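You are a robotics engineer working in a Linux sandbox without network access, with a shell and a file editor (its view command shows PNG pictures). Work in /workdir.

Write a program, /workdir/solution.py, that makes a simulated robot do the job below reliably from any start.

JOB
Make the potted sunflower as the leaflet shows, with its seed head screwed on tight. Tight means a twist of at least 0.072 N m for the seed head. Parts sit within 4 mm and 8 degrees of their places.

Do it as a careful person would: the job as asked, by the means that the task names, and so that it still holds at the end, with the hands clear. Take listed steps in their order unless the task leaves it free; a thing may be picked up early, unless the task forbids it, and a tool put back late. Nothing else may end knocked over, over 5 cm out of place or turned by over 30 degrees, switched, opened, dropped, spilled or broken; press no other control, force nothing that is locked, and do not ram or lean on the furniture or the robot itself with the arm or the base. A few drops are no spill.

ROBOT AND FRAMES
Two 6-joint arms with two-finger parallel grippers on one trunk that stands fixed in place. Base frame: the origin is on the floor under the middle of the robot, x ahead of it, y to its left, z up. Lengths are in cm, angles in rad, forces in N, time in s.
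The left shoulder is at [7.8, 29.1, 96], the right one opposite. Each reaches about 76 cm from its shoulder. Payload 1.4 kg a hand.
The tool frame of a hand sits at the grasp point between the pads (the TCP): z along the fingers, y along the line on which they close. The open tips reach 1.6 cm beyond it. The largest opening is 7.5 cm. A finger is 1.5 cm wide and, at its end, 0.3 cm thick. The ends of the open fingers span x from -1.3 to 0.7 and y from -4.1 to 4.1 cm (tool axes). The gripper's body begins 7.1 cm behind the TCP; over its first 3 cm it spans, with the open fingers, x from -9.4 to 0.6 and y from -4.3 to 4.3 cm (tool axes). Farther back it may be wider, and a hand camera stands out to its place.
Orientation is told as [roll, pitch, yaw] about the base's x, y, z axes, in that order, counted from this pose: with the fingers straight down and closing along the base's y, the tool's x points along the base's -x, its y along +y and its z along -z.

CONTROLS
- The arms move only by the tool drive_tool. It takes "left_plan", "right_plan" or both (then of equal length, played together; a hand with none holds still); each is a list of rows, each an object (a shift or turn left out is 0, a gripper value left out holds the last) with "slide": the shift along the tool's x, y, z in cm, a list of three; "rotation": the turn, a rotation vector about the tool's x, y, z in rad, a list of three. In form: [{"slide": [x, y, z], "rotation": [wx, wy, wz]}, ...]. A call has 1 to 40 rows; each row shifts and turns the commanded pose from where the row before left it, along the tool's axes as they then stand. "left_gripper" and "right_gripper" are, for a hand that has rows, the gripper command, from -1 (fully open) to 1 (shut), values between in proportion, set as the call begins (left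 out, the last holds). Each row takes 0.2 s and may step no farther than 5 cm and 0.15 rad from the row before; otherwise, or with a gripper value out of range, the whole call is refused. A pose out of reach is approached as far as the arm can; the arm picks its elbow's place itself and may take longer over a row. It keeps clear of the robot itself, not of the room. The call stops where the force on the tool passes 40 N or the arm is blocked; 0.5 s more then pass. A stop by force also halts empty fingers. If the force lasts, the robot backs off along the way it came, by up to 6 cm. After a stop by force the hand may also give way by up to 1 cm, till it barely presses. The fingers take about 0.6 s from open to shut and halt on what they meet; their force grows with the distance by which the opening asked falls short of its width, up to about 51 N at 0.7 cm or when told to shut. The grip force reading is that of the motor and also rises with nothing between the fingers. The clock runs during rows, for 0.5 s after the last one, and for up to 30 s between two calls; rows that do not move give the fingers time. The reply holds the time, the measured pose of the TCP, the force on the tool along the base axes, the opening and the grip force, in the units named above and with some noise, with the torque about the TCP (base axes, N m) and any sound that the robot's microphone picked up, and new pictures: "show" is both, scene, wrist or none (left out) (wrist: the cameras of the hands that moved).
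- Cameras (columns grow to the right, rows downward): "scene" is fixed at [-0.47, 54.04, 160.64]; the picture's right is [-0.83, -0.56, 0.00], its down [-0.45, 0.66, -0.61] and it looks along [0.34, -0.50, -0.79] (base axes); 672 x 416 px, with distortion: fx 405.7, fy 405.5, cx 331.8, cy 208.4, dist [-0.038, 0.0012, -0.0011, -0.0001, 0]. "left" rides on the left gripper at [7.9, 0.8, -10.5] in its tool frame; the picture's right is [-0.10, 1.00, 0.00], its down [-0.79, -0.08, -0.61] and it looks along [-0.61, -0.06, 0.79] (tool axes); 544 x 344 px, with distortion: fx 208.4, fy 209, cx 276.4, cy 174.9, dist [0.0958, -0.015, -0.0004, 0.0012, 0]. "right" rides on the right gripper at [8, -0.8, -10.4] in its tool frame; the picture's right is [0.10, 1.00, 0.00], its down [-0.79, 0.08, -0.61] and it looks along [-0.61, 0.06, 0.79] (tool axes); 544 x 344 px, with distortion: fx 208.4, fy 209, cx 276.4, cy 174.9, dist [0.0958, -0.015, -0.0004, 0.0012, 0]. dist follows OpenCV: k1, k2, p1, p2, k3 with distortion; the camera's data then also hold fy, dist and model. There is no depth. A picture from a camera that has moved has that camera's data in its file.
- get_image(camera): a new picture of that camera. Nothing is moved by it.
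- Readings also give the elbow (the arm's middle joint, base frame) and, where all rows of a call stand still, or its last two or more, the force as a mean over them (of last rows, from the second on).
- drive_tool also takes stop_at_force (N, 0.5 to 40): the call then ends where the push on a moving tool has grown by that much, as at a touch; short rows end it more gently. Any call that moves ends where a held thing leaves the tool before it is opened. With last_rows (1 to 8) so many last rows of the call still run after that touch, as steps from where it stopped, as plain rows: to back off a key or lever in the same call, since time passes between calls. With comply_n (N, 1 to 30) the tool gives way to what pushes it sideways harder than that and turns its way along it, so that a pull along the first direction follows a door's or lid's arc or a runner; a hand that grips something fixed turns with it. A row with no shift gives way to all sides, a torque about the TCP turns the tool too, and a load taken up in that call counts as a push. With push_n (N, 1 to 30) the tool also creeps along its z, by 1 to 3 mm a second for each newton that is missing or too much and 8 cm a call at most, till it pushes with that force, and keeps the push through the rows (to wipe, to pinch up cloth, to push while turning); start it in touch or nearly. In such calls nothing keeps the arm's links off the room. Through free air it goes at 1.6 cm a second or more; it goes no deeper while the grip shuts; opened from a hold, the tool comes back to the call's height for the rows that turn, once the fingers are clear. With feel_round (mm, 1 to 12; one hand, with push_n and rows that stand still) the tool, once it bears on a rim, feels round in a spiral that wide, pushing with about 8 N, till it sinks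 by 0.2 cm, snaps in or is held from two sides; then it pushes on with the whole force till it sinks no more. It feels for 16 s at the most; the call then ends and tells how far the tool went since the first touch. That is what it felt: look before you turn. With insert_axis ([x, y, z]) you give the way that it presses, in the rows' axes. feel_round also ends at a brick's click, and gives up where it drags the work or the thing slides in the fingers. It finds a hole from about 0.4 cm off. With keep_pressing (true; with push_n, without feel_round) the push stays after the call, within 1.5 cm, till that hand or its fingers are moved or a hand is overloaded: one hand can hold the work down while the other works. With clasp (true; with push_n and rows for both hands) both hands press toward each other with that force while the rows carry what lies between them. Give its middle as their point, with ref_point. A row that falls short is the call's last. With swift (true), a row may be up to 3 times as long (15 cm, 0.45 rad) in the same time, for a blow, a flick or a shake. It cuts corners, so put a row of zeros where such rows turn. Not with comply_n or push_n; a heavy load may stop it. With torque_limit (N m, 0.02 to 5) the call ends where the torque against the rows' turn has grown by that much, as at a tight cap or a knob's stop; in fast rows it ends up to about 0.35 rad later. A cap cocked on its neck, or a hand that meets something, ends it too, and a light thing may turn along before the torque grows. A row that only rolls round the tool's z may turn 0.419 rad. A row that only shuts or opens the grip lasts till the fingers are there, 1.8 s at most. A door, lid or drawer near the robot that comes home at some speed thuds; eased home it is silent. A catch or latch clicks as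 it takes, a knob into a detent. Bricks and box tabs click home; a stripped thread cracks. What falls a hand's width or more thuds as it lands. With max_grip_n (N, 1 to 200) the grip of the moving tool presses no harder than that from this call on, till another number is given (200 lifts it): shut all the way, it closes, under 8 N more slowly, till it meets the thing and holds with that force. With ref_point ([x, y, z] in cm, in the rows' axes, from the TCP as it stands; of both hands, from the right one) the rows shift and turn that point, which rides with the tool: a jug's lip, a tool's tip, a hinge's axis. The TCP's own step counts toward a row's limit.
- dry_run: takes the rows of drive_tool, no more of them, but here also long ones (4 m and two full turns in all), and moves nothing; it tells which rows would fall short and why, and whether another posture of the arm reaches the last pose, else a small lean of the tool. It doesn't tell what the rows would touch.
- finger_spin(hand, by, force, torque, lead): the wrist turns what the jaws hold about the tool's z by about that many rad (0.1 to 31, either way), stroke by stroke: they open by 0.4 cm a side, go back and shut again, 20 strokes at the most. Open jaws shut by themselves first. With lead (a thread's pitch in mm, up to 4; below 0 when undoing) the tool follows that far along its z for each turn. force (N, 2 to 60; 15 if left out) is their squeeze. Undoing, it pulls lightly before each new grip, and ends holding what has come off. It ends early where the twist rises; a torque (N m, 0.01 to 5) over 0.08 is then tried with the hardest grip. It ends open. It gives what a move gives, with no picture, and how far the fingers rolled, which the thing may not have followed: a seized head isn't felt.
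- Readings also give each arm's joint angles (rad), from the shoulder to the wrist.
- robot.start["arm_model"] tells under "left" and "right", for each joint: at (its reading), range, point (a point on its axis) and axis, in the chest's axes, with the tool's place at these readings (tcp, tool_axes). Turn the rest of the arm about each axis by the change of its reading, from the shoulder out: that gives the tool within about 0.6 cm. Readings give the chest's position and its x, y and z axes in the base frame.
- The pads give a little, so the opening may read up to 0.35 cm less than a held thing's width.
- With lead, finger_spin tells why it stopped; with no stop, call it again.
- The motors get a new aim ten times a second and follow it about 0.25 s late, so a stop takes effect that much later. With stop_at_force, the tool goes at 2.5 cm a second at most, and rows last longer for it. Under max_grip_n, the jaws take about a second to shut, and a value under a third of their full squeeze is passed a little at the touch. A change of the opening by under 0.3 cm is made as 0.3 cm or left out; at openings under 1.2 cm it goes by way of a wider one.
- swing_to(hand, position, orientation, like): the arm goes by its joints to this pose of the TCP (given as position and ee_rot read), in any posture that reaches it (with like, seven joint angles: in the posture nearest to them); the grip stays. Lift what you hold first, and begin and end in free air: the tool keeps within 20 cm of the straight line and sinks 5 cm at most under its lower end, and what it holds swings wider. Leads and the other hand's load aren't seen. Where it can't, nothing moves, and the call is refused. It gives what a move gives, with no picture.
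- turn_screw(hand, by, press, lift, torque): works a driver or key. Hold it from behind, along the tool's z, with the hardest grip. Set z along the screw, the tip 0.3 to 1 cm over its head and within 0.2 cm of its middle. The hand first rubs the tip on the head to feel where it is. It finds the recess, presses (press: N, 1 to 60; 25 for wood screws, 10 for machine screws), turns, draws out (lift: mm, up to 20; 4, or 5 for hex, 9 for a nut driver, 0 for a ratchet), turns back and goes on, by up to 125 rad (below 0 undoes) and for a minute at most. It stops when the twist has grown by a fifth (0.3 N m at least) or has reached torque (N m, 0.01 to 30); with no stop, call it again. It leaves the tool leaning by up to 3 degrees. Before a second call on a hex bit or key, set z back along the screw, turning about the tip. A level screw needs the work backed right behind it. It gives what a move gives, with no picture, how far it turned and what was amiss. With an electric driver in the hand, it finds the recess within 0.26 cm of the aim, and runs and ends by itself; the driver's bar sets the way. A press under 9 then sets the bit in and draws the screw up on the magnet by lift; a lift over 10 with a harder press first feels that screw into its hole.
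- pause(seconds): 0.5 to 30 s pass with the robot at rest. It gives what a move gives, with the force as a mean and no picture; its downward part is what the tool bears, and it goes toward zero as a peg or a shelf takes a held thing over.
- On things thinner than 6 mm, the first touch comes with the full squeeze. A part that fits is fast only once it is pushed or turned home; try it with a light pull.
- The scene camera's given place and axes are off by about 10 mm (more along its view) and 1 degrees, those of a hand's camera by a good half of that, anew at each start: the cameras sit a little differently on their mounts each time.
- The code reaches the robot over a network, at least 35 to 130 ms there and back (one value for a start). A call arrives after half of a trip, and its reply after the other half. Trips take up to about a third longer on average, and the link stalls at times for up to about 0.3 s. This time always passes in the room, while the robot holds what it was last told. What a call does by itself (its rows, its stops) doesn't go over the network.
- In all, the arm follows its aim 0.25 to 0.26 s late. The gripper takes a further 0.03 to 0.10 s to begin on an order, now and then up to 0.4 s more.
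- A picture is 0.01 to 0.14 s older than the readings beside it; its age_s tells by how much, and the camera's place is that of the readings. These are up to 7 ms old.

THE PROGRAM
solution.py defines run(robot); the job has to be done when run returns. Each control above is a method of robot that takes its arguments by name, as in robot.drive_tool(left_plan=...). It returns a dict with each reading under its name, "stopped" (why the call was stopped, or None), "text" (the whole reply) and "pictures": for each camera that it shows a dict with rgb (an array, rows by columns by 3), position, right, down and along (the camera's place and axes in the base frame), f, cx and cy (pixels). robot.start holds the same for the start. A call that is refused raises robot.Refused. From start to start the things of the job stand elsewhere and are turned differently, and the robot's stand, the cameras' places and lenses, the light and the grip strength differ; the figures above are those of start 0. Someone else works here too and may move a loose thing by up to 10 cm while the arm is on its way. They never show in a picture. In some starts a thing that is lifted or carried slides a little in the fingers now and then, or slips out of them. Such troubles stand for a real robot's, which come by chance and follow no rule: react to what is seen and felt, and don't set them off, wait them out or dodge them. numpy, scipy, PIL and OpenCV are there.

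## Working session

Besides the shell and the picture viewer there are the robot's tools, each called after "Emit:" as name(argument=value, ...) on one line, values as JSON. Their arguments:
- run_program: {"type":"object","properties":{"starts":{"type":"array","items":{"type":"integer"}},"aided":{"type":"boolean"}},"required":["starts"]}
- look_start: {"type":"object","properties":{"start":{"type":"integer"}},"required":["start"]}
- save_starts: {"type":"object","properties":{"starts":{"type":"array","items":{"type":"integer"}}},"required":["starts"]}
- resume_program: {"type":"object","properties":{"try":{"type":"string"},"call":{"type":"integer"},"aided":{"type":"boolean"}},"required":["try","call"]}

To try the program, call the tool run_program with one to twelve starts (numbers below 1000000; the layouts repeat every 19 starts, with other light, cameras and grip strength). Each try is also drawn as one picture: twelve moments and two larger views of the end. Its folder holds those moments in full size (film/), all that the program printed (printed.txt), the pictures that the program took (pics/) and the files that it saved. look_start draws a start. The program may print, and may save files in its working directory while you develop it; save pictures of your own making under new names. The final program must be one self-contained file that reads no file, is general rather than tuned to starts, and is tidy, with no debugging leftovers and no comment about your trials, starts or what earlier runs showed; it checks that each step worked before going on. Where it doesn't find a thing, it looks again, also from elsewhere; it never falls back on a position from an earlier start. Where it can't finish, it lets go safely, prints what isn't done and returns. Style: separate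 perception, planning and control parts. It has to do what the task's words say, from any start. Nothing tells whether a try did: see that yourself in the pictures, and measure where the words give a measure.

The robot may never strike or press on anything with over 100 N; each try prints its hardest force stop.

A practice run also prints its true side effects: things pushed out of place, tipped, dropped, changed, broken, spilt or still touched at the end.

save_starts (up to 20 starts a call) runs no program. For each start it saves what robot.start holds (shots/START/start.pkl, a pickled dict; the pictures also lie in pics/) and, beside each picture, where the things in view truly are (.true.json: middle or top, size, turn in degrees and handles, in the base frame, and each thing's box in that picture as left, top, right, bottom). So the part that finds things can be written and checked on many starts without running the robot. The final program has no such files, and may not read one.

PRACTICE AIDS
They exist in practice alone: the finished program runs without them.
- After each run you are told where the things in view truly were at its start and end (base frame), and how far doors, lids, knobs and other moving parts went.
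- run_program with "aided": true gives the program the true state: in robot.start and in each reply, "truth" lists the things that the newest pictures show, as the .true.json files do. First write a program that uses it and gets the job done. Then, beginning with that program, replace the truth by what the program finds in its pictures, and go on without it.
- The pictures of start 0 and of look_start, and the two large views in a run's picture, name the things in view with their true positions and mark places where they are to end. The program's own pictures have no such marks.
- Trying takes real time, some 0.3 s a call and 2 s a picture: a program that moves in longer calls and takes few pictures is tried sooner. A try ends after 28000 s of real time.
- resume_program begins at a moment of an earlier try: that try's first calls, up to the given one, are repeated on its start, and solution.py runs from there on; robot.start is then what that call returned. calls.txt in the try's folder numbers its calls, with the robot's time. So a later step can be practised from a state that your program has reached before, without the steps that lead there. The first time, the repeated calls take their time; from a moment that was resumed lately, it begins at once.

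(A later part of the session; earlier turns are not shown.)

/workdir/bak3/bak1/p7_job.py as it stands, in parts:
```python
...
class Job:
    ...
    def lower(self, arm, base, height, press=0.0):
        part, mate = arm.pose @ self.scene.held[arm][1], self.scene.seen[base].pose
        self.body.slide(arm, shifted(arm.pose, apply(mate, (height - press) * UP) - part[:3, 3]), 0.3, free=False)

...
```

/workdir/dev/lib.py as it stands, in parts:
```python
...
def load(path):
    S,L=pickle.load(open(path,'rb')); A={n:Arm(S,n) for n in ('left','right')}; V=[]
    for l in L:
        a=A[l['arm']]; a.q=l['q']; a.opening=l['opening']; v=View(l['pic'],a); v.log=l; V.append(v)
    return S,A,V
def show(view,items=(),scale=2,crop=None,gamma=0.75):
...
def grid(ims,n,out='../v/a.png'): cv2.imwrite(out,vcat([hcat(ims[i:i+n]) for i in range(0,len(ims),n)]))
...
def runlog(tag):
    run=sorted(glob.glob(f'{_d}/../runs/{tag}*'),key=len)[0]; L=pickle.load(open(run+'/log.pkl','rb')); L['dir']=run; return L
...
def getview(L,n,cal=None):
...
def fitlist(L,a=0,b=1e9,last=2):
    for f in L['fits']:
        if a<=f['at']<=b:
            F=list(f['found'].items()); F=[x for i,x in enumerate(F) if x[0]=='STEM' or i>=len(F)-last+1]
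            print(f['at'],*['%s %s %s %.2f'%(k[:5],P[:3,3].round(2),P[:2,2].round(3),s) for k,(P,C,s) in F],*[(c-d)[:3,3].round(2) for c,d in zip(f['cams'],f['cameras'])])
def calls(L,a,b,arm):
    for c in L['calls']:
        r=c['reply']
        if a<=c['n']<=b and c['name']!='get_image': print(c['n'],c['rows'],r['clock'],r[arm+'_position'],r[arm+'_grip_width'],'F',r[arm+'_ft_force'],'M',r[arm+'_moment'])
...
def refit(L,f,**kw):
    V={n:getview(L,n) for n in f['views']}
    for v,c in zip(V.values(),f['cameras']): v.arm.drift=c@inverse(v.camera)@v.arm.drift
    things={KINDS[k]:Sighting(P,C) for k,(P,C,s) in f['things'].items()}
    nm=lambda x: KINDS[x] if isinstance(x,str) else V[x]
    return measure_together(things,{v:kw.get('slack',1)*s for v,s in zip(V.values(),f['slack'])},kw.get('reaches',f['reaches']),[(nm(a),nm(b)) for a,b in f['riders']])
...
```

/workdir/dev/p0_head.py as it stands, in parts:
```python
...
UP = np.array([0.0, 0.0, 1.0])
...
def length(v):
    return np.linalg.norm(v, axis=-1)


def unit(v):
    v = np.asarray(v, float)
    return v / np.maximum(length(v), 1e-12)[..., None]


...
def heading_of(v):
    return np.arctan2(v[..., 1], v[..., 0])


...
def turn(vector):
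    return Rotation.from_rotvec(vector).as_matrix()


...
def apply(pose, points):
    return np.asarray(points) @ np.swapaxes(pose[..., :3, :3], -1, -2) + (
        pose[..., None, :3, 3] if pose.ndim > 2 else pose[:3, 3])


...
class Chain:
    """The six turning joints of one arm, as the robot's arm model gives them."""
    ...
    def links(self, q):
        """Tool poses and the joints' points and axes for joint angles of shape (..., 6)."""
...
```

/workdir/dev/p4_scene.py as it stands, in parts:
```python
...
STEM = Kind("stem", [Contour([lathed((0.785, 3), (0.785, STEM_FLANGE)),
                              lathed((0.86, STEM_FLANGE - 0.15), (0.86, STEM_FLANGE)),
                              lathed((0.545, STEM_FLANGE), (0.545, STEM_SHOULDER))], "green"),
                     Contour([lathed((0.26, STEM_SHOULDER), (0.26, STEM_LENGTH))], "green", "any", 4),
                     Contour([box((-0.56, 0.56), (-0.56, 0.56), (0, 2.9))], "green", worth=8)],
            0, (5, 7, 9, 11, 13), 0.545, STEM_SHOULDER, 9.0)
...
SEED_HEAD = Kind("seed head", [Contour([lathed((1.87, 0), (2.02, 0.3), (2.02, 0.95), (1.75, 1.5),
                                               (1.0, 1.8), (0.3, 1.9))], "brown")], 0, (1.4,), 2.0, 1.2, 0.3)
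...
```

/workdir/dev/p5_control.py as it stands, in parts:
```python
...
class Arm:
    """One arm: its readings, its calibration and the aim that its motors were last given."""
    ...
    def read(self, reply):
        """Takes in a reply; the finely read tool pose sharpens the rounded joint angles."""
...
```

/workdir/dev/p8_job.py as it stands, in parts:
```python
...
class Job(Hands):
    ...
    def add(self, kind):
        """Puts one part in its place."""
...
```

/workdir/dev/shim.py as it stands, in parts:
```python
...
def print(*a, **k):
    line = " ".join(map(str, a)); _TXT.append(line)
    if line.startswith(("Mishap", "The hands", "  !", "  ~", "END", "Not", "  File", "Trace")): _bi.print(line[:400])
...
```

```bash
cd /workdir/dev; cat > /tmp/t1.py <<'EOF'
exec(open('/workdir/dev/lib.py').read())
L=runlog('031_start49')
calls(L,334,350,'left')
# largest joint 5 readings against joints 6, 7 over all runs
rows=[]
for d in sorted(glob.glob('/workdir/runs/0[23]*/log.pkl')):
    M=pickle.load(open(d,'rb'))
    if not isinstance(M,dict): continue
    for c in M['calls']:
        r=c['reply']
        if c['name']=='drive_tool':
            for n,s in (('left',1),('right',-1)):
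                q=r[n+'_joint angles']; rows.append([q[3],q[4],s*(q[5]-1.571),s*q[6],np.abs(r[n+'_moment']).max()])
rows=np.array(rows); 
for lo in np.arange(-1.1,1.1,0.1):
    m=(rows[:,2]>lo)&(rows[:,2]<=lo+0.1)
    if m.any(): k=np.argmax(rows[m,1]); print(round(lo,1),m.sum(),rows[m][k])
EOF
python3 /tmp/t1.py; ls ../runs/031_start49/film
```

```text
334 2 573.2 [34.0, -9.22, 103.31] 3.81 F [-0.8, 1.1, 1.3] M [0.06, 0.02, 0.03]
337 12 576.9 [34.07, -9.14, 103.13] 3.81 F [-3.3, 2.5, -1.8] M [-0.01, -0.03, 0.02]
338 2 577.9 [33.96, -9.23, 103.23] 3.81 F [2.0, -1.0, 1.6] M [0.04, 0.02, 0.0]
339 4 579.5 [33.96, -9.2, 102.63] 5.61 F [1.7, -1.6, 2.0] M [0.05, 0.01, 0.03]
340 9 582.0 [39.8, -10.71, 108.77] 5.61 F [-2.6, 2.1, -2.2] M [-0.22, -0.19, 0.01]
343 19 587.1 [39.91, -10.78, 108.97] 5.61 F [-1.6, 1.7, -3.1] M [-0.22, -0.26, 0.03]
344 36 590.8 [42.86, 7.7, 109.67] 5.61 F [1.2, -1.2, 0.0] M [-0.07, -0.13, -0.03]
345 34 591.7 [42.6, 7.69, 109.43] 5.61 F [2.1, -1.6, 1.8] M [-0.08, -0.11, 0.01]
346 34 592.5 [42.48, 7.63, 109.46] 5.61 F [0.0, -0.1, -0.4] M [-0.1, -0.15, 0.0]
347 34 593.3 [42.31, 7.34, 109.47] 5.61 F [1.0, -0.5, 0.3] M [-0.06, -0.13, 0.01]
348 34 594.1 [42.1, 7.01, 109.59] 5.61 F [0.0, -0.5, -1.5] M [-0.07, -0.1, 0.01]
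349 35 595.0 [41.82, 6.91, 110.11] 5.61 F [1.9, -0.6, -0.6] M [-0.02, -0.09, 0.0]
350 35 596.0 [41.6, 6.58, 110.21] 5.61 F [2.2, -1.0, 1.1] M [-0.07, -0.13, 0.04]
-1.0 51 [ 2.285  0.717 -0.989 -0.941  0.07 ]
-0.9 125 [ 1.911  0.845 -0.817 -0.848  0.04 ]
-0.8 206 [ 1.998  0.949 -0.702 -1.4    0.06 ]
-0.7 236 [ 0.777  1.335 -0.644 -0.946  0.04 ]
-0.6 674 [ 1.042  1.229 -0.505 -0.906  0.03 ]
-0.5 726 [ 0.508  1.489 -0.41  -0.841  0.03 ]
-0.4 583 [ 0.49   1.508 -0.395 -0.977  0.05 ]
-0.3 1098 [ 0.45   1.504 -0.281 -0.641  0.04 ]
-0.2 1347 [ 0.309  1.515 -0.189 -0.295  0.03 ]
-0.1 6198 [ 1.389  1.52  -0.014  0.721  0.01 ]
0.0 4567 [ 1.578  1.511  0.009 -0.707  0.03 ]
0.1 1121 [1.021 1.29  0.19  0.888 0.02 ]
0.2 960 [0.897 1.22  0.202 0.853 0.04 ]
0.3 661 [0.876 1.386 0.384 0.871 0.05 ]
0.4 613 [0.775 1.393 0.41  0.983 0.04 ]
0.5 970 [0.932 1.339 0.524 1.007 0.06 ]
0.6 117 [1.407 0.855 0.66  0.902 0.03 ]
0.7 102 [1.735 0.752 0.745 0.703 0.06 ]
0.8 149 [0.874 1.475 0.826 1.504 0.17 ]
00_0s.png
01_24s.png
02_63s.png
03_100s.png
04_130s.png
05_168s.png
06_198s.png
07_246s.png
08_305s.png
09_391s.png
10_484s.png
11_596s.png
```

```bash
cd /workdir/dev; cat > /tmp/t1.py <<'EOF'
exec(open('/workdir/dev/lib.py').read())
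L=runlog('031_start49')
ims=[show(getview(L,n),[],1.5) for n in (341,342)]
ims.append(cv2.resize(cv2.imread(L['dir']+'/film/11_596s.png'),None,fx=1.2,fy=1.2))
grid(ims,2)
for c in L['calls']:
    r=c['reply']
    if c['n'] in (340,343): print(r['text'])
EOF
python3 /tmp/t1.py
```

```text
clock: 582.0
left_position: [39.8, -10.71, 108.77]
left_ee_rot: [0.321, -0.808, -2.105]
left_ft_force: [-2.6, 2.1, -2.2]
left_moment: [-0.22, -0.19, 0.01]
left_grip_width: 5.61
left_grip_force: 0.1
left_joint angles: [0.744, 0.77, 0.0, 0.454, 1.316, 0.922, -1.014]
left_elbow: [21.0, 16.21, 114.99]
right_position: [36.36, -17.56, 100.07]
right_ee_rot: [0.032, -1.044, 0.588]
right_ft_force: [0.2, -0.1, 0.1]
right_moment: [-0.02, 0.02, 0.01]
right_grip_width: 0.0
right_grip_force: 43.4
right_joint angles: [0.253, -0.475, 0.0, 2.417, 0.187, 1.251, -0.176]
right_elbow: [-3.81, -32.51, 119.49]
left joints allow a turn about the tool's z of: [1.047, 0.0]
chest position: [-0.01, -0.02, 95.99]
chest axes: [[1.0, 0.0, 0.0], [0.0, 1.0, 0.0], [0.0, 0.0, 1.0]]
clock: 587.1
left_position: [39.91, -10.78, 108.97]
left_ee_rot: [0.334, -0.81, -2.115]
left_ft_force: [-1.6, 1.7, -3.1]
left_moment: [-0.22, -0.26, 0.03]
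left_grip_width: 5.61
left_grip_force: 0.1
left_joint angles: [0.744, 0.773, 0.0, 0.443, 1.314, 0.92, -1.016]
left_elbow: [21.01, 16.2, 114.91]
right_position: [26.87, -33.2, 101.87]
right_ee_rot: [0.002, -0.296, -0.154]
right_ft_force: [-1.1, 0.8, -1.6]
right_moment: [0.03, -0.05, -0.02]
right_grip_width: 0.0
right_grip_force: 43.7
right_joint angles: [-0.154, -0.323, 0.0, 1.93, 1.239, 1.569, -0.002]
right_elbow: [-0.3, -29.0, 120.98]
right joints allow a turn about the tool's z of: [2.269, -2.269]
chest position: [-0.01, -0.02, 95.99]
chest axes: [[1.0, 0.0, 0.0], [0.0, 1.0, 0.0], [0.0, 0.0, 1.0]]
```

View /workdir/v/a.png

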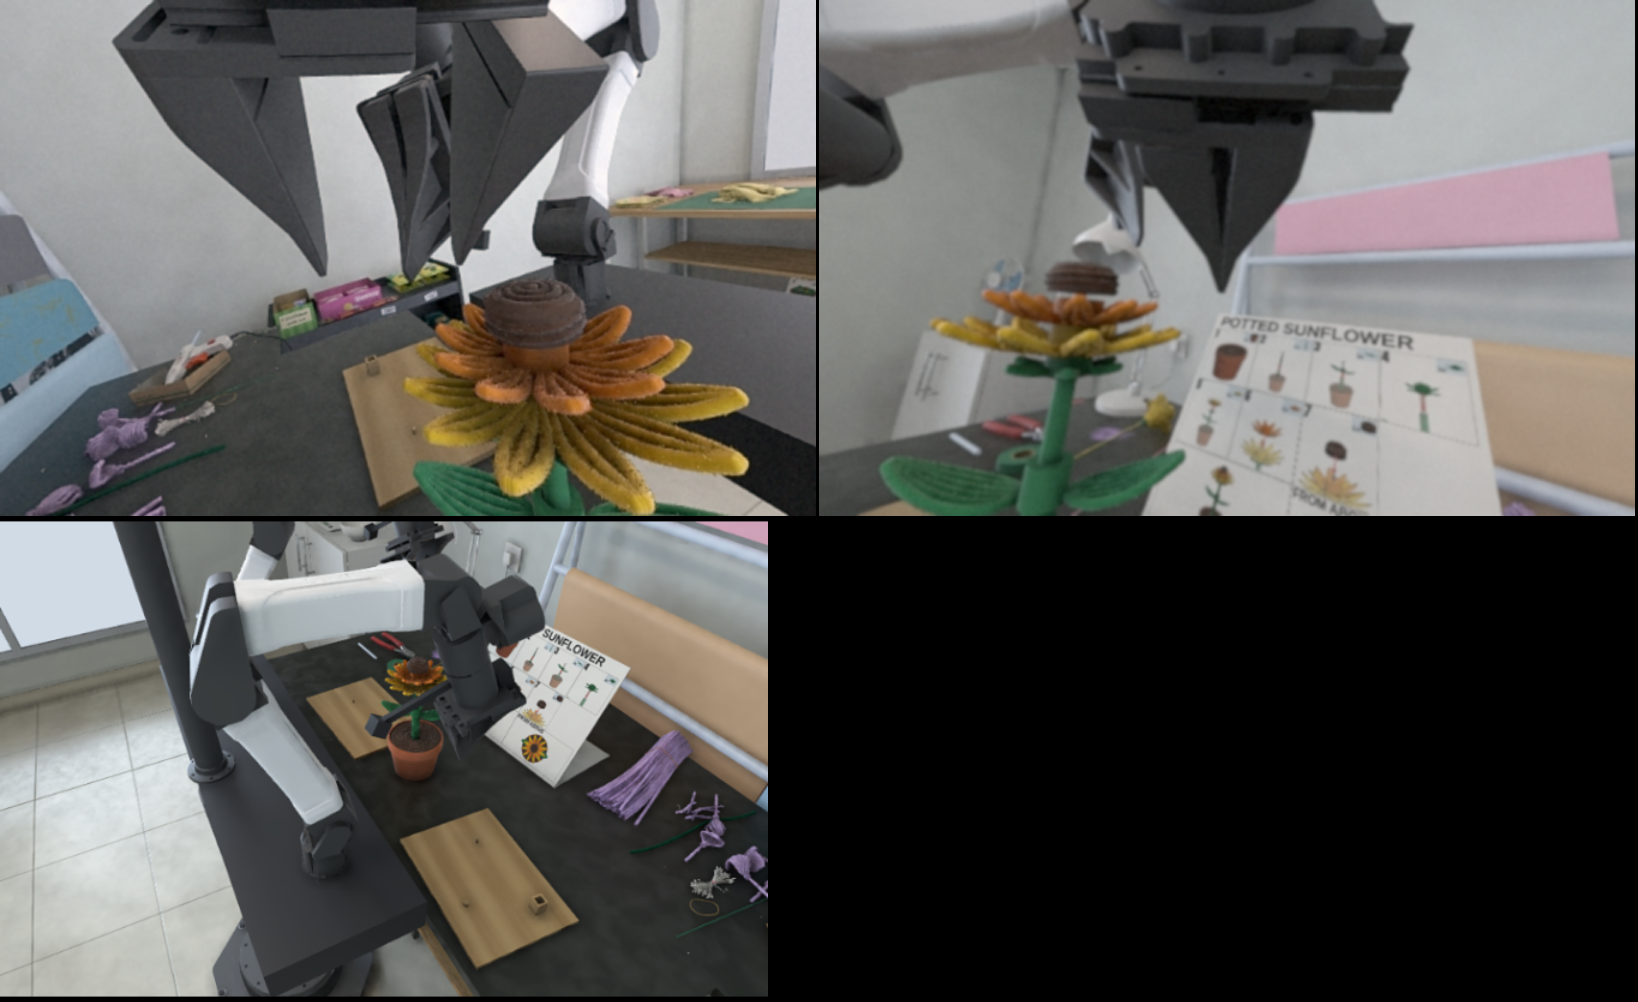

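```bash
cd /workdir/dev; cat > /tmp/t1.py <<'EOF'
exec(open('/workdir/dev/lib.py').read())
L=runlog('031_start49'); S=L['start']; A={n:Arm(S,n) for n in ('left','right')}
a=A['left']; T,P,X=a.chain.links(np.zeros(6)+[0,0,np.pi/2,0,np.pi/2,0]); print(T,P,X)
rows=[]
def loc(a,q):
    T,P,X=a.chain.links(q); cam=apply(T,[7.9,0.8*a.side,-10.5])
    u=unit(P[2]-P[3]); w=X[3]; v=np.cross(w,u); d=cam-P[3]; return [d@u,d@v,d@w]
for d in sorted(glob.glob('/workdir/runs/0[23]*/log.pkl')):
    M=pickle.load(open(d,'rb'))
    if not isinstance(M,dict): continue
    for c in M['calls']:
        r=c['reply']
        if c['name']=='drive_tool':
            for n,s in (('left',1),('right',-1)):
                q=np.array(r[n+'_joint angles'])[Chain.JOINTS]
                if q[3]>1.1: rows.append([*loc(A[n],q),q[3],s*(q[4]-1.571),s*q[5],length(r[n+'_moment']),int(d.split('/')[-2][:3]),int(d.split('/')[-2].split('start')[1]),c['n']])
rows=np.array(rows); dist=np.hypot(rows[:,1],rows[:,2]); o=np.argsort(dist)
last=None
for k in o[:400]:
    if last is None or np.abs(rows[k,3:6]-last).max()>0.1: print(round(dist[k],1),rows[k].round(2)); last=rows[k,3:6]
print(rows[rows[:,6]>0.22].round(2)[:40])
EOF
python3 /tmp/t1.py | head -90
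```

```text
[[  0.      0.      1.     56.524]
 [ -0.      1.     -0.     29.969]
 [ -1.     -0.      0.    123.997]
 [  0.      0.      0.      1.   ]] [[  5.996  29.979  91.9  ]
 [  7.999  29.977  95.99 ]
 [  7.996  29.98  122.387]
 [ 32.494  29.971 128.387]
 [ 39.887  29.973 132.339]
 [ 43.425  29.968 128.39 ]] [[ 0.  0. -1.]
 [ 0.  1.  0.]
 [ 0.  1.  0.]
 [ 0.  1.  0.]
 [-0.  0.  1.]
 [-1.  0. -0.]]
11.4 [ 14.33 -11.35   0.78   1.49   0.     0.     0.08  24.     1.    58.  ]
11.4 [ 14.36 -11.32   1.59   1.51  -0.08  -0.1    0.04  29.    34.   389.  ]
11.5 [ 14.24 -11.47  -0.83   1.49   0.02   0.14   0.04  30.    20.   402.  ]
11.5 [ 14.22 -11.44   1.35   1.49  -0.    -0.05   0.04  24.     6.    99.  ]
11.6 [ 14.08 -11.13  -3.43   1.51  -0.02   0.34   0.05  28.    18.   294.  ]
11.6 [ 14.11 -11.65  -0.25   1.47  -0.04  -0.07   0.02  26.     1.   283.  ]
11.7 [ 14.11 -11.59  -1.27   1.48  -0.     0.04   0.08  24.     3.   542.  ]
11.7 [ 14.07 -11.15  -3.43   1.51  -0.02   0.34   0.02  28.    18.   297.  ]
11.7 [ 14.1  -11.6   -1.22   1.48  -0.     0.03   0.04  24.     3.   524.  ]
11.7 [ 14.08 -11.69  -0.18   1.47  -0.05  -0.07   0.05  26.     1.   239.  ]
11.7 [ 14.07 -11.63  -1.27   1.48  -0.     0.04   0.04  24.     3.   540.  ]
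11.7 [ 13.51 -10.52  -5.15   1.49  -0.22   0.39   0.04  30.     4.   394.  ]
11.7 [ 14.06 -11.72  -0.17   1.47  -0.04  -0.07   0.04  26.     1.   237.  ]
11.7 [ 14.03 -11.74   0.37   1.47   0.03   0.05   0.04  28.    15.   369.  ]
11.8 [ 14.01 -11.77  -0.33   1.46  -0.04  -0.06   0.06  30.    20.    37.  ]
11.8 [ 13.95 -11.29  -3.44   1.5   -0.02   0.34   0.07  28.    18.   290.  ]
11.8 [ 13.97 -11.76  -1.17   1.47   0.     0.03   0.03  25.     3.    76.  ]
11.8 [ 13.93 -11.33  -3.41   1.5   -0.01   0.34   0.02  28.    18.   291.  ]
11.8 [ 13.95 -11.84  -0.21   1.46  -0.04  -0.06   0.05  29.    20.   239.  ]
11.9 [ 13.93 -11.81  -1.21   1.46   0.01   0.04   0.04  25.     3.   418.  ]
11.9 [ 13.89 -11.36  -3.44   1.49  -0.02   0.34   0.05  28.    18.   287.  ]
11.9 [ 13.92 -11.87  -0.3    1.46  -0.04  -0.06   0.02  29.    20.   197.  ]
11.9 [ 13.87 -11.39  -3.45   1.49  -0.02   0.34   0.06  28.    18.   284.  ]
11.9 [ 13.89 -11.91  -0.3    1.45  -0.04  -0.06   0.05  29.    20.   195.  ]
11.9 [ 13.83 -11.43  -3.45   1.49  -0.02   0.34   0.05  28.    18.   281.  ]
11.9 [ 13.87 -11.94  -0.29   1.45  -0.04  -0.06   0.04  29.    20.   111.  ]
12.0 [ 13.86 -11.93  -0.78   1.45   0.02   0.14   0.06  30.    20.   388.  ]
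12.0 [ 13.86 -11.91  -1.14   1.46   0.01   0.03   0.07  26.     3.   416.  ]
12.0 [ 13.84 -11.96  -0.78   1.45   0.02   0.14   0.05  30.    20.   386.  ]
12.0 [ 13.82 -11.97   0.76   1.45   0.     0.     0.05  29.    20.   237.  ]
12.0 [ 13.81 -11.99  -0.79   1.45   0.02   0.14   0.05  30.    20.   389.  ]
12.0 [ 13.79 -12.01   0.61   1.45   0.01   0.02   0.07  29.    20.   109.  ]
12.0 [ 13.8  -12.    -0.78   1.45   0.02   0.14   0.07  30.    20.   401.  ]
12.0 [ 13.78 -12.01   0.76   1.45   0.     0.     0.05  29.    20.   235.  ]
12.1 [ 13.7  -11.61  -3.41   1.48  -0.01   0.34   0.05  28.    18.   280.  ]
12.1 [ 13.72 -12.08   0.84   1.44   0.    -0.     0.06  29.    20.   277.  ]
12.1 [ 13.73 -12.08  -0.78   1.44   0.02   0.14   0.02  30.    20.   390.  ]
12.1 [ 13.73 -12.07  -1.01   1.44   0.02   0.03   0.04  28.     8.   378.  ]
12.1 [ 13.71 -12.1   -0.78   1.44   0.02   0.14   0.06  30.    20.   383.  ]
12.1 [ 13.71 -12.1   -0.98   1.44   0.02   0.03   0.03  28.     8.   376.  ]
12.2 [ 13.66 -11.69  -3.37   1.47  -0.01   0.34   0.02  28.    18.   277.  ]
12.2 [ 13.67 -12.14   0.87   1.44   0.    -0.     0.05  29.    20.   193.  ]
12.2 [ 13.71 -12.01  -1.98   1.45   0.03   0.11   0.06  29.     5.   378.  ]
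12.2 [ 13.65 -12.17   0.68   1.44  -0.01   0.01   0.03  28.    18.   204.  ]
12.2 [ 13.64 -12.18  -0.8    1.44   0.02   0.14   0.02  30.    20.   376.  ]
12.2 [ 13.62 -11.74  -3.37   1.47  -0.     0.34   0.03  28.    18.   274.  ]
12.2 [ 13.63 -12.19  -0.8    1.44   0.02   0.14   0.03  30.    20.   377.  ]
12.2 [ 13.64 -11.99   2.41   1.45  -0.02  -0.14   0.04  24.     3.   514.  ]
12.3 [ 13.63 -12.1   -1.94   1.45   0.03   0.11   0.04  29.     5.   370.  ]
12.3 [ 13.58 -12.19   1.35   1.44  -0.    -0.05   0.05  31.    44.   583.  ]
12.3 [ 13.62 -12.11  -1.94   1.45   0.04   0.11   0.04  29.     5.   382.  ]
12.3 [ 13.94 -11.88   3.11   1.52  -0.19  -0.3    0.04  29.    31.   573.  ]
12.3 [ 13.6  -12.13  -1.98   1.44   0.03   0.11   0.05  29.     5.   377.  ]
12.3 [ 13.58 -12.04   2.44   1.45  -0.02  -0.14   0.04  24.     3.   512.  ]
12.3 [ 13.6  -12.13  -1.96   1.44   0.03   0.11   0.04  29.     5.   373.  ]
12.4 [ 13.49 -12.18  -2.09   1.44  -0.01   0.23   0.02  28.    17.     1.  ]
12.4 [ 13.48 -12.3    1.34   1.43   0.    -0.04   0.06  31.    44.   560.  ]
12.4 [ 13.51 -12.23  -1.94   1.44   0.04   0.11   0.05  29.     5.   383.  ]
12.4 [ 13.46 -12.36   0.89   1.42   0.01  -0.     0.07  24.     2.   385.  ]
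12.4 [ 13.48 -11.73   4.02   1.48  -0.01  -0.27   0.05  24.     5.   119.  ]
12.4 [ 13.47 -12.3   -1.57   1.43   0.01   0.2    0.05  28.    12.     1.  ]
12.4 [ 13.45 -12.4    0.5    1.42  -0.01   0.02   0.04  31.    47.   302.  ]
12.4 [ 13.47 -11.72   4.09   1.48  -0.01  -0.28   0.05  24.     5.    79.  ]
12.4 [ 13.44 -12.29   1.72   1.43   0.01  -0.07   0.02  27.    23.     1.  ]
12.4 [ 13.49 -12.26  -1.96   1.44   0.03   0.11   0.02  29.     5.   386.  ]
12.4 [ 13.45 -11.73   4.09   1.48  -0.01  -0.28   0.04  24.     5.    77.  ]
12.4 [ 13.47 -12.27  -1.98   1.44   0.03   0.11   0.04  29.     5.   388.  ]
12.4 [ 13.46 -11.76   4.01   1.48  -0.01  -0.27   0.06  24.     5.   117.  ]
12.4 [ 13.41 -12.41   0.86   1.42   0.01   0.     0.07  24.     2.   419.  ]
12.5 [ 13.45 -12.29  -1.98   1.43   0.03   0.11   0.01  29.     5.   391.  ]
12.5 [ 13.4  -12.41   0.98   1.42   0.01  -0.01   0.04  24.     0.   136.  ]
12.5 [ 13.43 -11.77   4.07   1.48  -0.01  -0.28   0.03  24.     5.   159.  ]
12.5 [ 13.39 -12.43   0.84   1.42   0.02   0.     0.03  25.     2.    76.  ]
12.5 [ 12.77 -11.28  -5.33   1.43  -0.23   0.4    0.04  30.     4.   390.  ]
12.5 [ 13.38 -12.44   0.93   1.42   0.01  -0.     0.05  25.     2.    54.  ]
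12.5 [ 13.41 -11.8    4.07   1.47  -0.01  -0.28   0.04  24.     5.   157.  ]
```

```bash
cd /workdir/dev; cat > /tmp/t1.py <<'EOF'
exec(open('/workdir/dev/lib.py').read())
rows=[]
for d in sorted(glob.glob('/workdir/runs/0[123]*/log.pkl')):
    try: M=pickle.load(open(d,'rb'))
    except Exception: continue
    if not isinstance(M,dict) or 'calls' not in M: continue
    for c in M['calls']:
        r=c['reply']
        if c['name']=='drive_tool':
            for n,s in (('left',1),('right',-1)):
                q=np.array(r[n+'_joint angles'])[Chain.JOINTS]
                if q[3]>1.15 and abs(q[4]-1.571)>0.38 or length(r[n+'_moment'][:2])>0.25 and q[3]>1.1: rows.append([s,q[2],q[3],(q[4]-1.571),q[5],length(r[n+'_moment']),int(d.split('/')[-2][:3]),int(d.split('/')[-2].split('start')[1]),c['n']])
rows=np.array(rows); seen=[]
np.set_printoptions(precision=2)
for k in np.argsort(rows[:,3]):
    if all(np.abs(rows[k,[0,2,3,5]]-s).max()>0.06 for s in seen): seen.append(rows[k,[0,2,3,5]]); print(rows[k])
EOF
python3 /tmp/t1.py | head -70
```

```text
[ -1.     0.89   1.47  -0.83  -1.5    0.03  26.     0.   201.  ]
[ -1.     0.87   1.48  -0.83  -1.5    0.18  26.     0.   197.  ]
[ -1.     0.88   1.47  -0.83  -1.5    0.11  26.     0.   196.  ]
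[  1.     1.06   1.18  -0.66  -0.94   0.03  30.     7.   301.  ]
[  1.     0.44   1.31  -0.65  -1.02   0.34  31.    49.   343.  ]
[  1.     0.79   1.33  -0.64  -0.94   0.04  31.    49.   337.  ]
[ -1.     0.96   1.32  -0.53  -1.     0.04  31.    41.   533.  ]
[  1.     1.04   1.23  -0.51  -0.91   0.06  28.    18.   487.  ]
[ -1.     0.88   1.32  -0.46  -0.83   0.01  31.    44.   740.  ]
[ -1.     0.9    1.31  -0.46  -0.83   0.08  31.    44.   729.  ]
[ -1.     1.43   1.23  -0.46  -0.99   0.04  28.     8.   441.  ]
[ -1.     1.5    1.16  -0.45  -0.84   0.04  29.    34.   487.  ]
[  1.     1.19   1.2   -0.43  -0.88   0.02  31.    47.   388.  ]
[  1.     0.51   1.42  -0.42  -0.89   0.11  26.     3.   351.  ]
[  1.     1.25   1.16  -0.42  -0.86   0.13  31.    47.   478.  ]
[  1.     0.98   1.32  -0.42  -0.89   0.02  30.    20.   445.  ]
[  1.     0.98   1.32  -0.42  -0.89   0.11  30.    20.   444.  ]
[  1.     0.73   1.41  -0.41  -0.83   0.04  24.     3.   471.  ]
[  1.     0.51   1.49  -0.41  -0.84   0.03  31.    48.   379.  ]
[  1.     1.01   1.31  -0.4   -0.93   0.24  23.     0.   599.  ]
[  1.     0.78   1.45  -0.4   -0.71   0.18  31.    49.   346.  ]
[ -1.     1.1    1.24  -0.4   -1.     0.11  30.     5.   371.  ]
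[ -1.     0.81   1.31  -0.4   -0.96   0.01  30.     7.   326.  ]
[  1.     0.97   1.27  -0.4   -0.84   0.18  29.    31.   712.  ]
[ -1.     1.09   1.24  -0.4   -0.99   0.05  30.     5.   408.  ]
[  1.     1.09   1.3    0.38   0.94   0.02  31.    47.   382.  ]
[  1.     0.9    1.37   0.38   0.87   0.04  22.     0.   544.  ]
[ -1.     1.11   1.23   0.38   0.89   0.06  31.    48.   411.  ]
[-1.    0.73  1.3   0.39  0.98  0.04 24.    1.   28.  ]
[  1.     1.12   1.28   0.39   0.95   0.09  31.    47.   418.  ]
[ -1.     1.05   1.18   0.4    0.9    0.14  28.    17.   738.  ]
[  1.     1.25   1.2    0.4    0.92   0.1   30.     4.   550.  ]
[  1.     1.24   1.24   0.4    0.94   0.02  30.     4.   460.  ]
[ -1.     0.85   1.31   0.42   0.91   0.11  28.    17.   634.  ]
[ -1.     0.7    1.49   0.43   0.92   0.04  28.    18.   454.  ]
[ -1.     0.98   1.29   0.46   0.82   0.01  31.    41.   489.  ]
[  1.     0.97   1.29   0.47   0.91   0.05  28.    18.   466.  ]
```

```bash
cd /workdir/dev; cat > /tmp/t1.py <<'EOF'
exec(open('/workdir/dev/lib.py').read())
for d in sorted(glob.glob('/workdir/runs/0[123]*/log.pkl')):
    try: M=pickle.load(open(d,'rb'))
    except Exception: continue
    if not isinstance(M,dict) or 'calls' not in M: continue
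    t=0
    for c in M['calls']:
        r=c['reply']
        if 'out of reach' in r['text'] or r.get('stopped'):
            ex=[l for l in r['text'].split('\n') if 'reach' in l or 'stop' in l.lower()]
            lag=[np.abs(c['aims'][n]-np.array(r[n+'_joint angles'])[Chain.JOINTS]).max().round(2) for n in ('left','right')] if 'aims' in c else ''
            print(d.split('/')[-2],c['n'],c['rows'],round(r['clock']-t,1),lag,[e[-125:] for e in ex])
        t=r.get('clock',t)
    for c in M['calls']:
        r=c['reply']
        if 'aims' in c and c['name']=='drive_tool':
            lag=[np.abs(c['aims'][n]-np.array(r[n+'_joint angles'])[Chain.JOINTS]).max().round(2) for n in ('left','right')]
            if max(lag)>0.1 and c['args'].get('max_grip_n') is None: print('   lag',d.split('/')[-2],c['n'],lag)
EOF
python3 /tmp/t1.py | grep -v "^   lag" | head -30;  python3 /tmp/t1.py | grep "^   lag" | head -40 | cut -c1-80
```

```text
016_start7 41 24 3.3 [np.float64(0.02), np.float64(0.41)] ['stopped in row 11 (right hand): the held thing left the tool; the commanded pose is now the measured one']
017_start2 68 38 7.3 [np.float64(0.3), np.float64(0.02)] ['ut of reach, approached as far as the arm can: row 33 (row 33: the arm would meet the other arm; short by 0.5 cm and 0.0 rad)']
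017_start4 63 4 2.3 [np.float64(0.02), np.float64(0.04)] ["approached as far as the arm can: row 1 (row 1: the arm can't take that pose from this posture; short by 0.0 cm and 0.07 rad)"]
019_start0 67 4 2.2 [np.float64(0.01), np.float64(0.1)] ['stops so far: 1', 'stopped in row 4 (right hand): the arm was blocked; the commanded pose is now the measured one']
022_start0 568 10 2.3 [np.float64(0.04), np.float64(0.01)] ['stopped in row 8 (left hand): the held thing left the tool; the commanded pose is now the measured one']
024_start3 212 12 2.3 [np.float64(0.08), np.float64(0.02)] ['stopped in row 8 (left hand): the held thing left the tool; the commanded pose is now the measured one']
024_start5 41 35 5.0 [np.float64(0.01), np.float64(0.29)] ['stopped in row 21 (right hand): the held thing left the tool; the commanded pose is now the measured one']
025_start1 243 23 4.0 [np.float64(0.03), np.float64(0.16)] ['stopped in row 16 (right hand): the held thing left the tool; the commanded pose is now the measured one']
029_start31 402 8 2.2 [np.float64(0.02), np.float64(0.05)] ["of reach, approached as far as the arm can: row 7 (row 7: the arm would meet the robot's body; short by 0.5 cm and 0.035 rad)"]
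029_start31 434 10 0.9 [np.float64(0.02), np.float64(0.11)] ['stops so far: 1', "stopped in row 2 (right hand): the arm was blocked (arm near the robot's body); the commanded pose is now the measured one"]
029_start31 435 40 1.0 [np.float64(0.02), np.float64(1.17)] ["of reach, approached as far as the arm can: row 1 (row 1: the arm would meet the robot's body; short by 0.8 cm and 0.017 rad)", 'stops so far: 1']
029_start31 436 16 0.8 [np.float64(0.02), np.float64(0.03)] [" of reach, approached as far as the arm can: row 1 (row 1: the arm would meet the robot's body; short by 3.0 cm and 0.14 rad)", 'stops so far: 1']
029_start31 462 11 2.2 [np.float64(0.03), np.float64(0.15)] ["of reach, approached as far as the arm can: row 7 (row 7: the arm would meet the robot's body; short by 0.4 cm and 0.017 rad)", 'stops so far: 1']
029_start31 530 10 1.2 [np.float64(0.03), np.float64(0.19)] ["of reach, approached as far as the arm can: row 3 (row 3: the arm would meet the robot's body; short by 0.6 cm and 0.017 rad)", 'stops so far: 1']
029_start7 366 10 1.8 [np.float64(0.18), np.float64(0.02)] ["t of reach, approached as far as the arm can: row 6 (row 6: the arm would meet the robot's body; short by 0.6 cm and 0.0 rad)"]
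031_start49 344 36 3.7  [', approached as far as the arm can: row 15 (row 15: joint 4 at its end (1 is at the shoulder); short by 2.3 cm and 0.087 rad)']
031_start49 345 34 0.9  ['ch, approached as far as the arm can: row 1 (row 1: joint 4 at its end (1 is at the shoulder); short by 2.5 cm and 0.105 rad)']
031_start49 346 34 0.8  ['ch, approached as far as the arm can: row 1 (row 1: joint 4 at its end (1 is at the shoulder); short by 2.4 cm and 0.105 rad)']
031_start49 347 34 0.8  ['ch, approached as far as the arm can: row 1 (row 1: joint 4 at its end (1 is at the shoulder); short by 2.5 cm and 0.105 rad)']
031_start49 348 34 0.8  ['ch, approached as far as the arm can: row 1 (row 1: joint 4 at its end (1 is at the shoulder); short by 2.4 cm and 0.105 rad)']
031_start49 349 35 0.9  ['ch, approached as far as the arm can: row 1 (row 1: joint 4 at its end (1 is at the shoulder); short by 2.3 cm and 0.105 rad)']
031_start49 350 35 1.0  ['ch, approached as far as the arm can: row 1 (row 1: joint 4 at its end (1 is at the shoulder); short by 2.5 cm and 0.122 rad)']
   lag 016_start7 41 [np.float64(0.02), np.float64(0.41)]
   lag 017_start2 19 [np.float64(0.05), np.float64(0.13)]
   lag 017_start2 68 [np.float64(0.3), np.float64(0.02)]
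   lag 017_start4 64 [np.float64(0.02), np.float64(0.12)]
   lag 017_start4 67 [np.float64(0.02), np.float64(0.12)]
   lag 017_start4 68 [np.float64(0.02), np.float64(0.16)]
   lag 017_start4 71 [np.float64(0.02), np.float64(0.15)]
   lag 017_start4 73 [np.float64(0.02), np.float64(0.15)]
   lag 017_start4 75 [np.float64(0.02), np.float64(0.15)]
   lag 017_start4 77 [np.float64(0.02), np.float64(0.15)]
   lag 017_start4 81 [np.float64(0.03), np.float64(0.15)]
   lag 017_start4 82 [np.float64(0.02), np.float64(0.15)]
   lag 017_start4 83 [np.float64(0.02), np.float64(0.11)]
   lag 017_start4 86 [np.float64(0.03), np.float64(0.11)]
   lag 017_start4 89 [np.float64(0.03), np.float64(0.11)]
   lag 017_start4 92 [np.float64(0.02), np.float64(0.11)]
   lag 017_start4 95 [np.float64(0.02), np.float64(0.11)]
   lag 017_start4 98 [np.float64(0.02), np.float64(0.11)]
   lag 017_start4 101 [np.float64(0.02), np.float64(0.11)]
   lag 017_start4 102 [np.float64(0.02), np.float64(0.11)]
   lag 017_start4 103 [np.float64(0.02), np.float64(0.11)]
   lag 017_start4 106 [np.float64(0.02), np.float64(0.11)]
   lag 017_start4 109 [np.float64(0.02), np.float64(0.11)]
   lag 017_start4 113 [np.float64(0.02), np.float64(0.11)]
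   lag 017_start4 116 [np.float64(0.03), np.float64(0.11)]
   lag 017_start4 117 [np.float64(0.03), np.float64(0.15)]
   lag 017_start4 120 [np.float64(0.02), np.float64(0.15)]
   lag 017_start4 122 [np.float64(0.03), np.float64(0.15)]
   lag 017_start4 124 [np.float64(0.03), np.float64(0.15)]
   lag 017_start4 126 [np.float64(0.03), np.float64(0.14)]
   lag 017_start4 130 [np.float64(0.02), np.float64(0.14)]
   lag 017_start4 131 [np.float64(0.02), np.float64(0.14)]
   lag 017_start4 132 [np.float64(0.02), np.float64(0.12)]
   lag 017_start4 135 [np.float64(0.02), np.float64(0.12)]
   lag 017_start4 138 [np.float64(0.02), np.float64(0.12)]
   lag 017_start4 139 [np.float64(0.02), np.float64(0.12)]
   lag 017_start4 140 [np.float64(0.02), np.float64(0.12)]
   lag 017_start4 141 [np.float64(0.02), np.float64(0.12)]
   lag 017_start4 142 [np.float64(0.02), np.float64(0.12)]
   lag 017_start4 143 [np.float64(0.01), np.float64(0.12)]
```

```bash
cd /workdir/dev; cat > /tmp/t1.py <<'EOF'
exec(open('/workdir/dev/lib.py').read())
L=runlog('031_start49')
for n in (277,289,332,336):
    v=[v for v in L['views'] if v['n']==n][0]; print(v['truth']['seed head']); 
print(v['truth']['sunflower stem'])
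L=runlog('031_start47'); calls(L,272,296,'left'); v=[v for v in L['views'] if v['n']==295][0]; print(v['truth']['seed head'],v['truth']['petal board']); fitlist(L,272,296)
print(getview(L,295).arm.pose)
EOF
python3 /tmp/t1.py
```

```text
{'name': 'seed head', 'centre': [40.6, 19.8, 76.7], 'size': [4.0, 4.0, 1.9], 'yaw': 57.0, 'tilt': 0, 'foot_top_z': [75.8, 77.7], 'call': 277}
{'name': 'seed head', 'centre': [33.8, -7.4, 103.7], 'size': [4.0, 4.0, 1.9], 'yaw': 21.0, 'tilt': 6, 'foot_top_z': [102.5, 104.9], 'call': 289}
{'name': 'seed head', 'centre': [34.6, -7.5, 102.3], 'size': [4.0, 4.0, 1.9], 'yaw': 20.0, 'tilt': 7, 'foot_top_z': [101.1, 103.5], 'call': 332}
{'name': 'seed head', 'centre': [34.7, -7.7, 100.7], 'size': [4.0, 4.0, 1.9], 'yaw': 20.0, 'tilt': 5, 'foot_top_z': [99.5, 101.8], 'call': 336}
{'name': 'sunflower stem', 'centre': [34.8, -7.7, 90.4], 'size': [1.7, 1.7, 19.6], 'yaw': -8.0, 'tilt': 0, 'foot_top_z': [80.6, 100.2], 'call': 336}
272 24 445.1 [38.52, 16.61, 80.54] 5.53 F [0.3, -0.4, 1.2] M [0.02, 0.06, 0.03]
274 7 447.3 [38.8, 16.41, 78.03] 5.53 F [0.7, 0.1, 0.5] M [0.05, 0.04, 0.01]
276 5 449.1 [38.66, 16.33, 76.56] 5.51 F [-4.8, 3.2, 6.7] M [0.11, -0.17, 0.08]
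278 3 450.5 [38.7, 16.54, 76.56] 5.49 F [-3.9, 0.9, 11.5] M [0.21, -0.2, 0.11]
280 2 451.7 [38.67, 16.4, 76.55] 5.49 F [-4.0, 3.1, 15.2] M [0.25, -0.31, 0.16]
282 2 452.9 [38.66, 16.38, 76.54] 5.49 F [-5.5, 4.9, 17.5] M [0.29, -0.37, 0.22]
284 3 454.3 [38.65, 16.3, 76.53] 5.49 F [-5.4, 6.8, 18.8] M [0.29, -0.4, 0.27]
286 4 455.9 [38.67, 16.23, 76.53] 5.49 F [-8.4, 7.5, 17.2] M [0.28, -0.39, 0.21]
288 3 457.3 [38.63, 16.23, 76.51] 5.49 F [-6.1, 7.7, 21.0] M [0.35, -0.45, 0.23]
290 3 458.7 [38.63, 16.24, 76.5] 5.49 F [-6.0, 7.9, 21.1] M [0.36, -0.48, 0.35]
292 3 460.1 [38.63, 16.22, 76.48] 5.47 F [-9.3, 8.2, 23.9] M [0.47, -0.53, 0.44]
294 3 461.5 [38.66, 16.28, 76.52] 5.47 F [-8.4, 8.5, 21.6] M [0.39, -0.47, 0.31]
296 4 463.1 [38.65, 16.16, 76.47] 5.47 F [-7.8, 10.1, 25.4] M [0.46, -0.56, 0.31]
{'name': 'seed head', 'centre': [39.0, 16.2, 75.9], 'size': [4.0, 4.0, 1.9], 'yaw': 145.0, 'tilt': 0, 'foot_top_z': [75.0, 76.9], 'call': 295} {'name': 'petal board', 'centre': [43.7, 32.1, 75.7], 'size': [27.0, 19.0, 1.5], 'yaw': -95.0, 'tilt': 0, 'foot_top_z': [75.0, 76.5], 'call': 295}
273 SEED_ [38.8  16.33 75.09] [-0.011  0.008] 0.64 [ 0.  0. -0.]
275 SEED_ [38.94 16.09 74.86] [0.005 0.009] 0.55 [-0.  0.  0.]
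277 SEED_ [38.83 16.09 75.  ] [0.006 0.028] 0.44 [ 0.  0. -0.]
279 SEED_ [38.77 16.05 74.97] [0.007 0.041] 0.41 [0. 0. 0.]
281 SEED_ [38.78 15.91 74.96] [0.007 0.041] 0.45 [-0.  0.  0.]
283 SEED_ [38.78 15.86 74.96] [0.005 0.042] 0.41 [0. 0. 0.]
285 SEED_ [38.84 15.89 74.92] [0.006 0.039] 0.46 [-0. -0.  0.]
287 SEED_ [38.85 15.87 74.92] [0.004 0.047] 0.48 [-0.  0. -0.]
289 SEED_ [38.85 15.83 74.89] [0.   0.06] 0.54 [0. 0. 0.]
291 SEED_ [38.85 15.79 74.88] [0.003 0.064] 0.51 [-0.  0.  0.]
293 SEED_ [38.81 15.78 74.88] [0.004 0.066] 0.42 [ 0.  0. -0.]
295 SEED_ [38.78 15.58 74.86] [0.001 0.058] 0.43 [0. 0. 0.]
[[-0.34   0.924  0.172 38.467]
 [ 0.782  0.38  -0.495 16.681]
 [-0.523 -0.034 -0.852 77.135]
 [ 0.     0.     0.     1.   ]]
```

```bash
cd /workdir/dev; cat > /tmp/hd.py <<'EOF'
import sys
exec(open('/workdir/dev/lib.py').read())
if len(sys.argv)>1 and sys.argv[1]!='-': exec(open(sys.argv[1]).read())
runs=[os.path.basename(d) for d in sorted(glob.glob('/workdir/runs/0[23]*')) if os.path.basename(d)[:3] in ('028','029','030','031')]
R={'loose':[],'held':[],'on':[]}
for tag in runs:
    L=runlog(tag); VV={v['n']:v for v in L['views']}; seen=set(); cnt={k:0 for k in R}
    for f in L['fits']:
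        if 'SEED_HEAD' not in f['things'] or f['at'] in seen or len(f['views'])>2: continue
        v=VV[f['views'][-1]]; t=v['truth'].get('seed head'); s=v['truth'].get('sunflower stem')
        if not t or t['call']<v['n']-1: continue
        held=any(isinstance(b,int) for a,b in f['riders'])
        typ='held' if held else 'on' if 'STEM' in f['things'] else 'loose'
        if typ=='loose' and len(f['views'])>1: continue
        seen.add(f['at']); cnt[typ]+=1
        if cnt[typ]>{'loose':5,'held':4,'on':2}[typ]: continue
        if typ=='on' and t['centre'][2]<99: continue
        found,cams=refit(L,f); h=found[SEED_HEAD]; c=apply(h.pose,0.95*UP)
        e=c-np.array(t['centre'])
        if typ!='loose': e=e-(apply(found[STEM].pose,19.6*UP)-np.array(s['centre'])-9.8*UP)
        cam=list(cams.values())[0]
        if typ=='loose': e=turn(-UP*heading_of(cam[:3,2]))@e
        R[typ].append([*e,np.degrees(h.tilt)-t['tilt'],h.support,int(tag[:3]),int(tag.split('start')[1]),f['at']])
np.set_printoptions(precision=2)
for k,r in R.items():
    r=np.array(r); ok=length(r[:,:3])<1.5
    print(k,len(r),'mean',r[ok,:5].mean(0),'sd',r[ok,:5].std(0),'sup<.55',(r[:,4]<0.55).sum(),'<.45',(r[:,4]<0.45).sum(),'far',(~ok).sum())
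pickle.dump(R,open('/tmp/hd_%s.pkl'%os.path.basename(sys.argv[1]),'wb'))
EOF
time python3 /tmp/hd.py -
```

```text
loose 85 mean [-0.16  0.13 -0.26  1.    0.78] sd [0.33 0.3  0.25 3.96 0.14] sup<.55 8 <.45 5 far 2
held 60 mean [-0.01 -0.03  0.01 -0.47  0.75] sd [0.06 0.07 0.07 2.38 0.08] sup<.55 3 <.45 0 far 0
on 26 mean [-0.04 -0.01  0.05  1.73  0.8 ] sd [0.11 0.05 0.05 1.88 0.13] sup<.55 1 <.45 1 far 0
real	0m50.098s
user	1m19.980s
sys	0m1.080s
```

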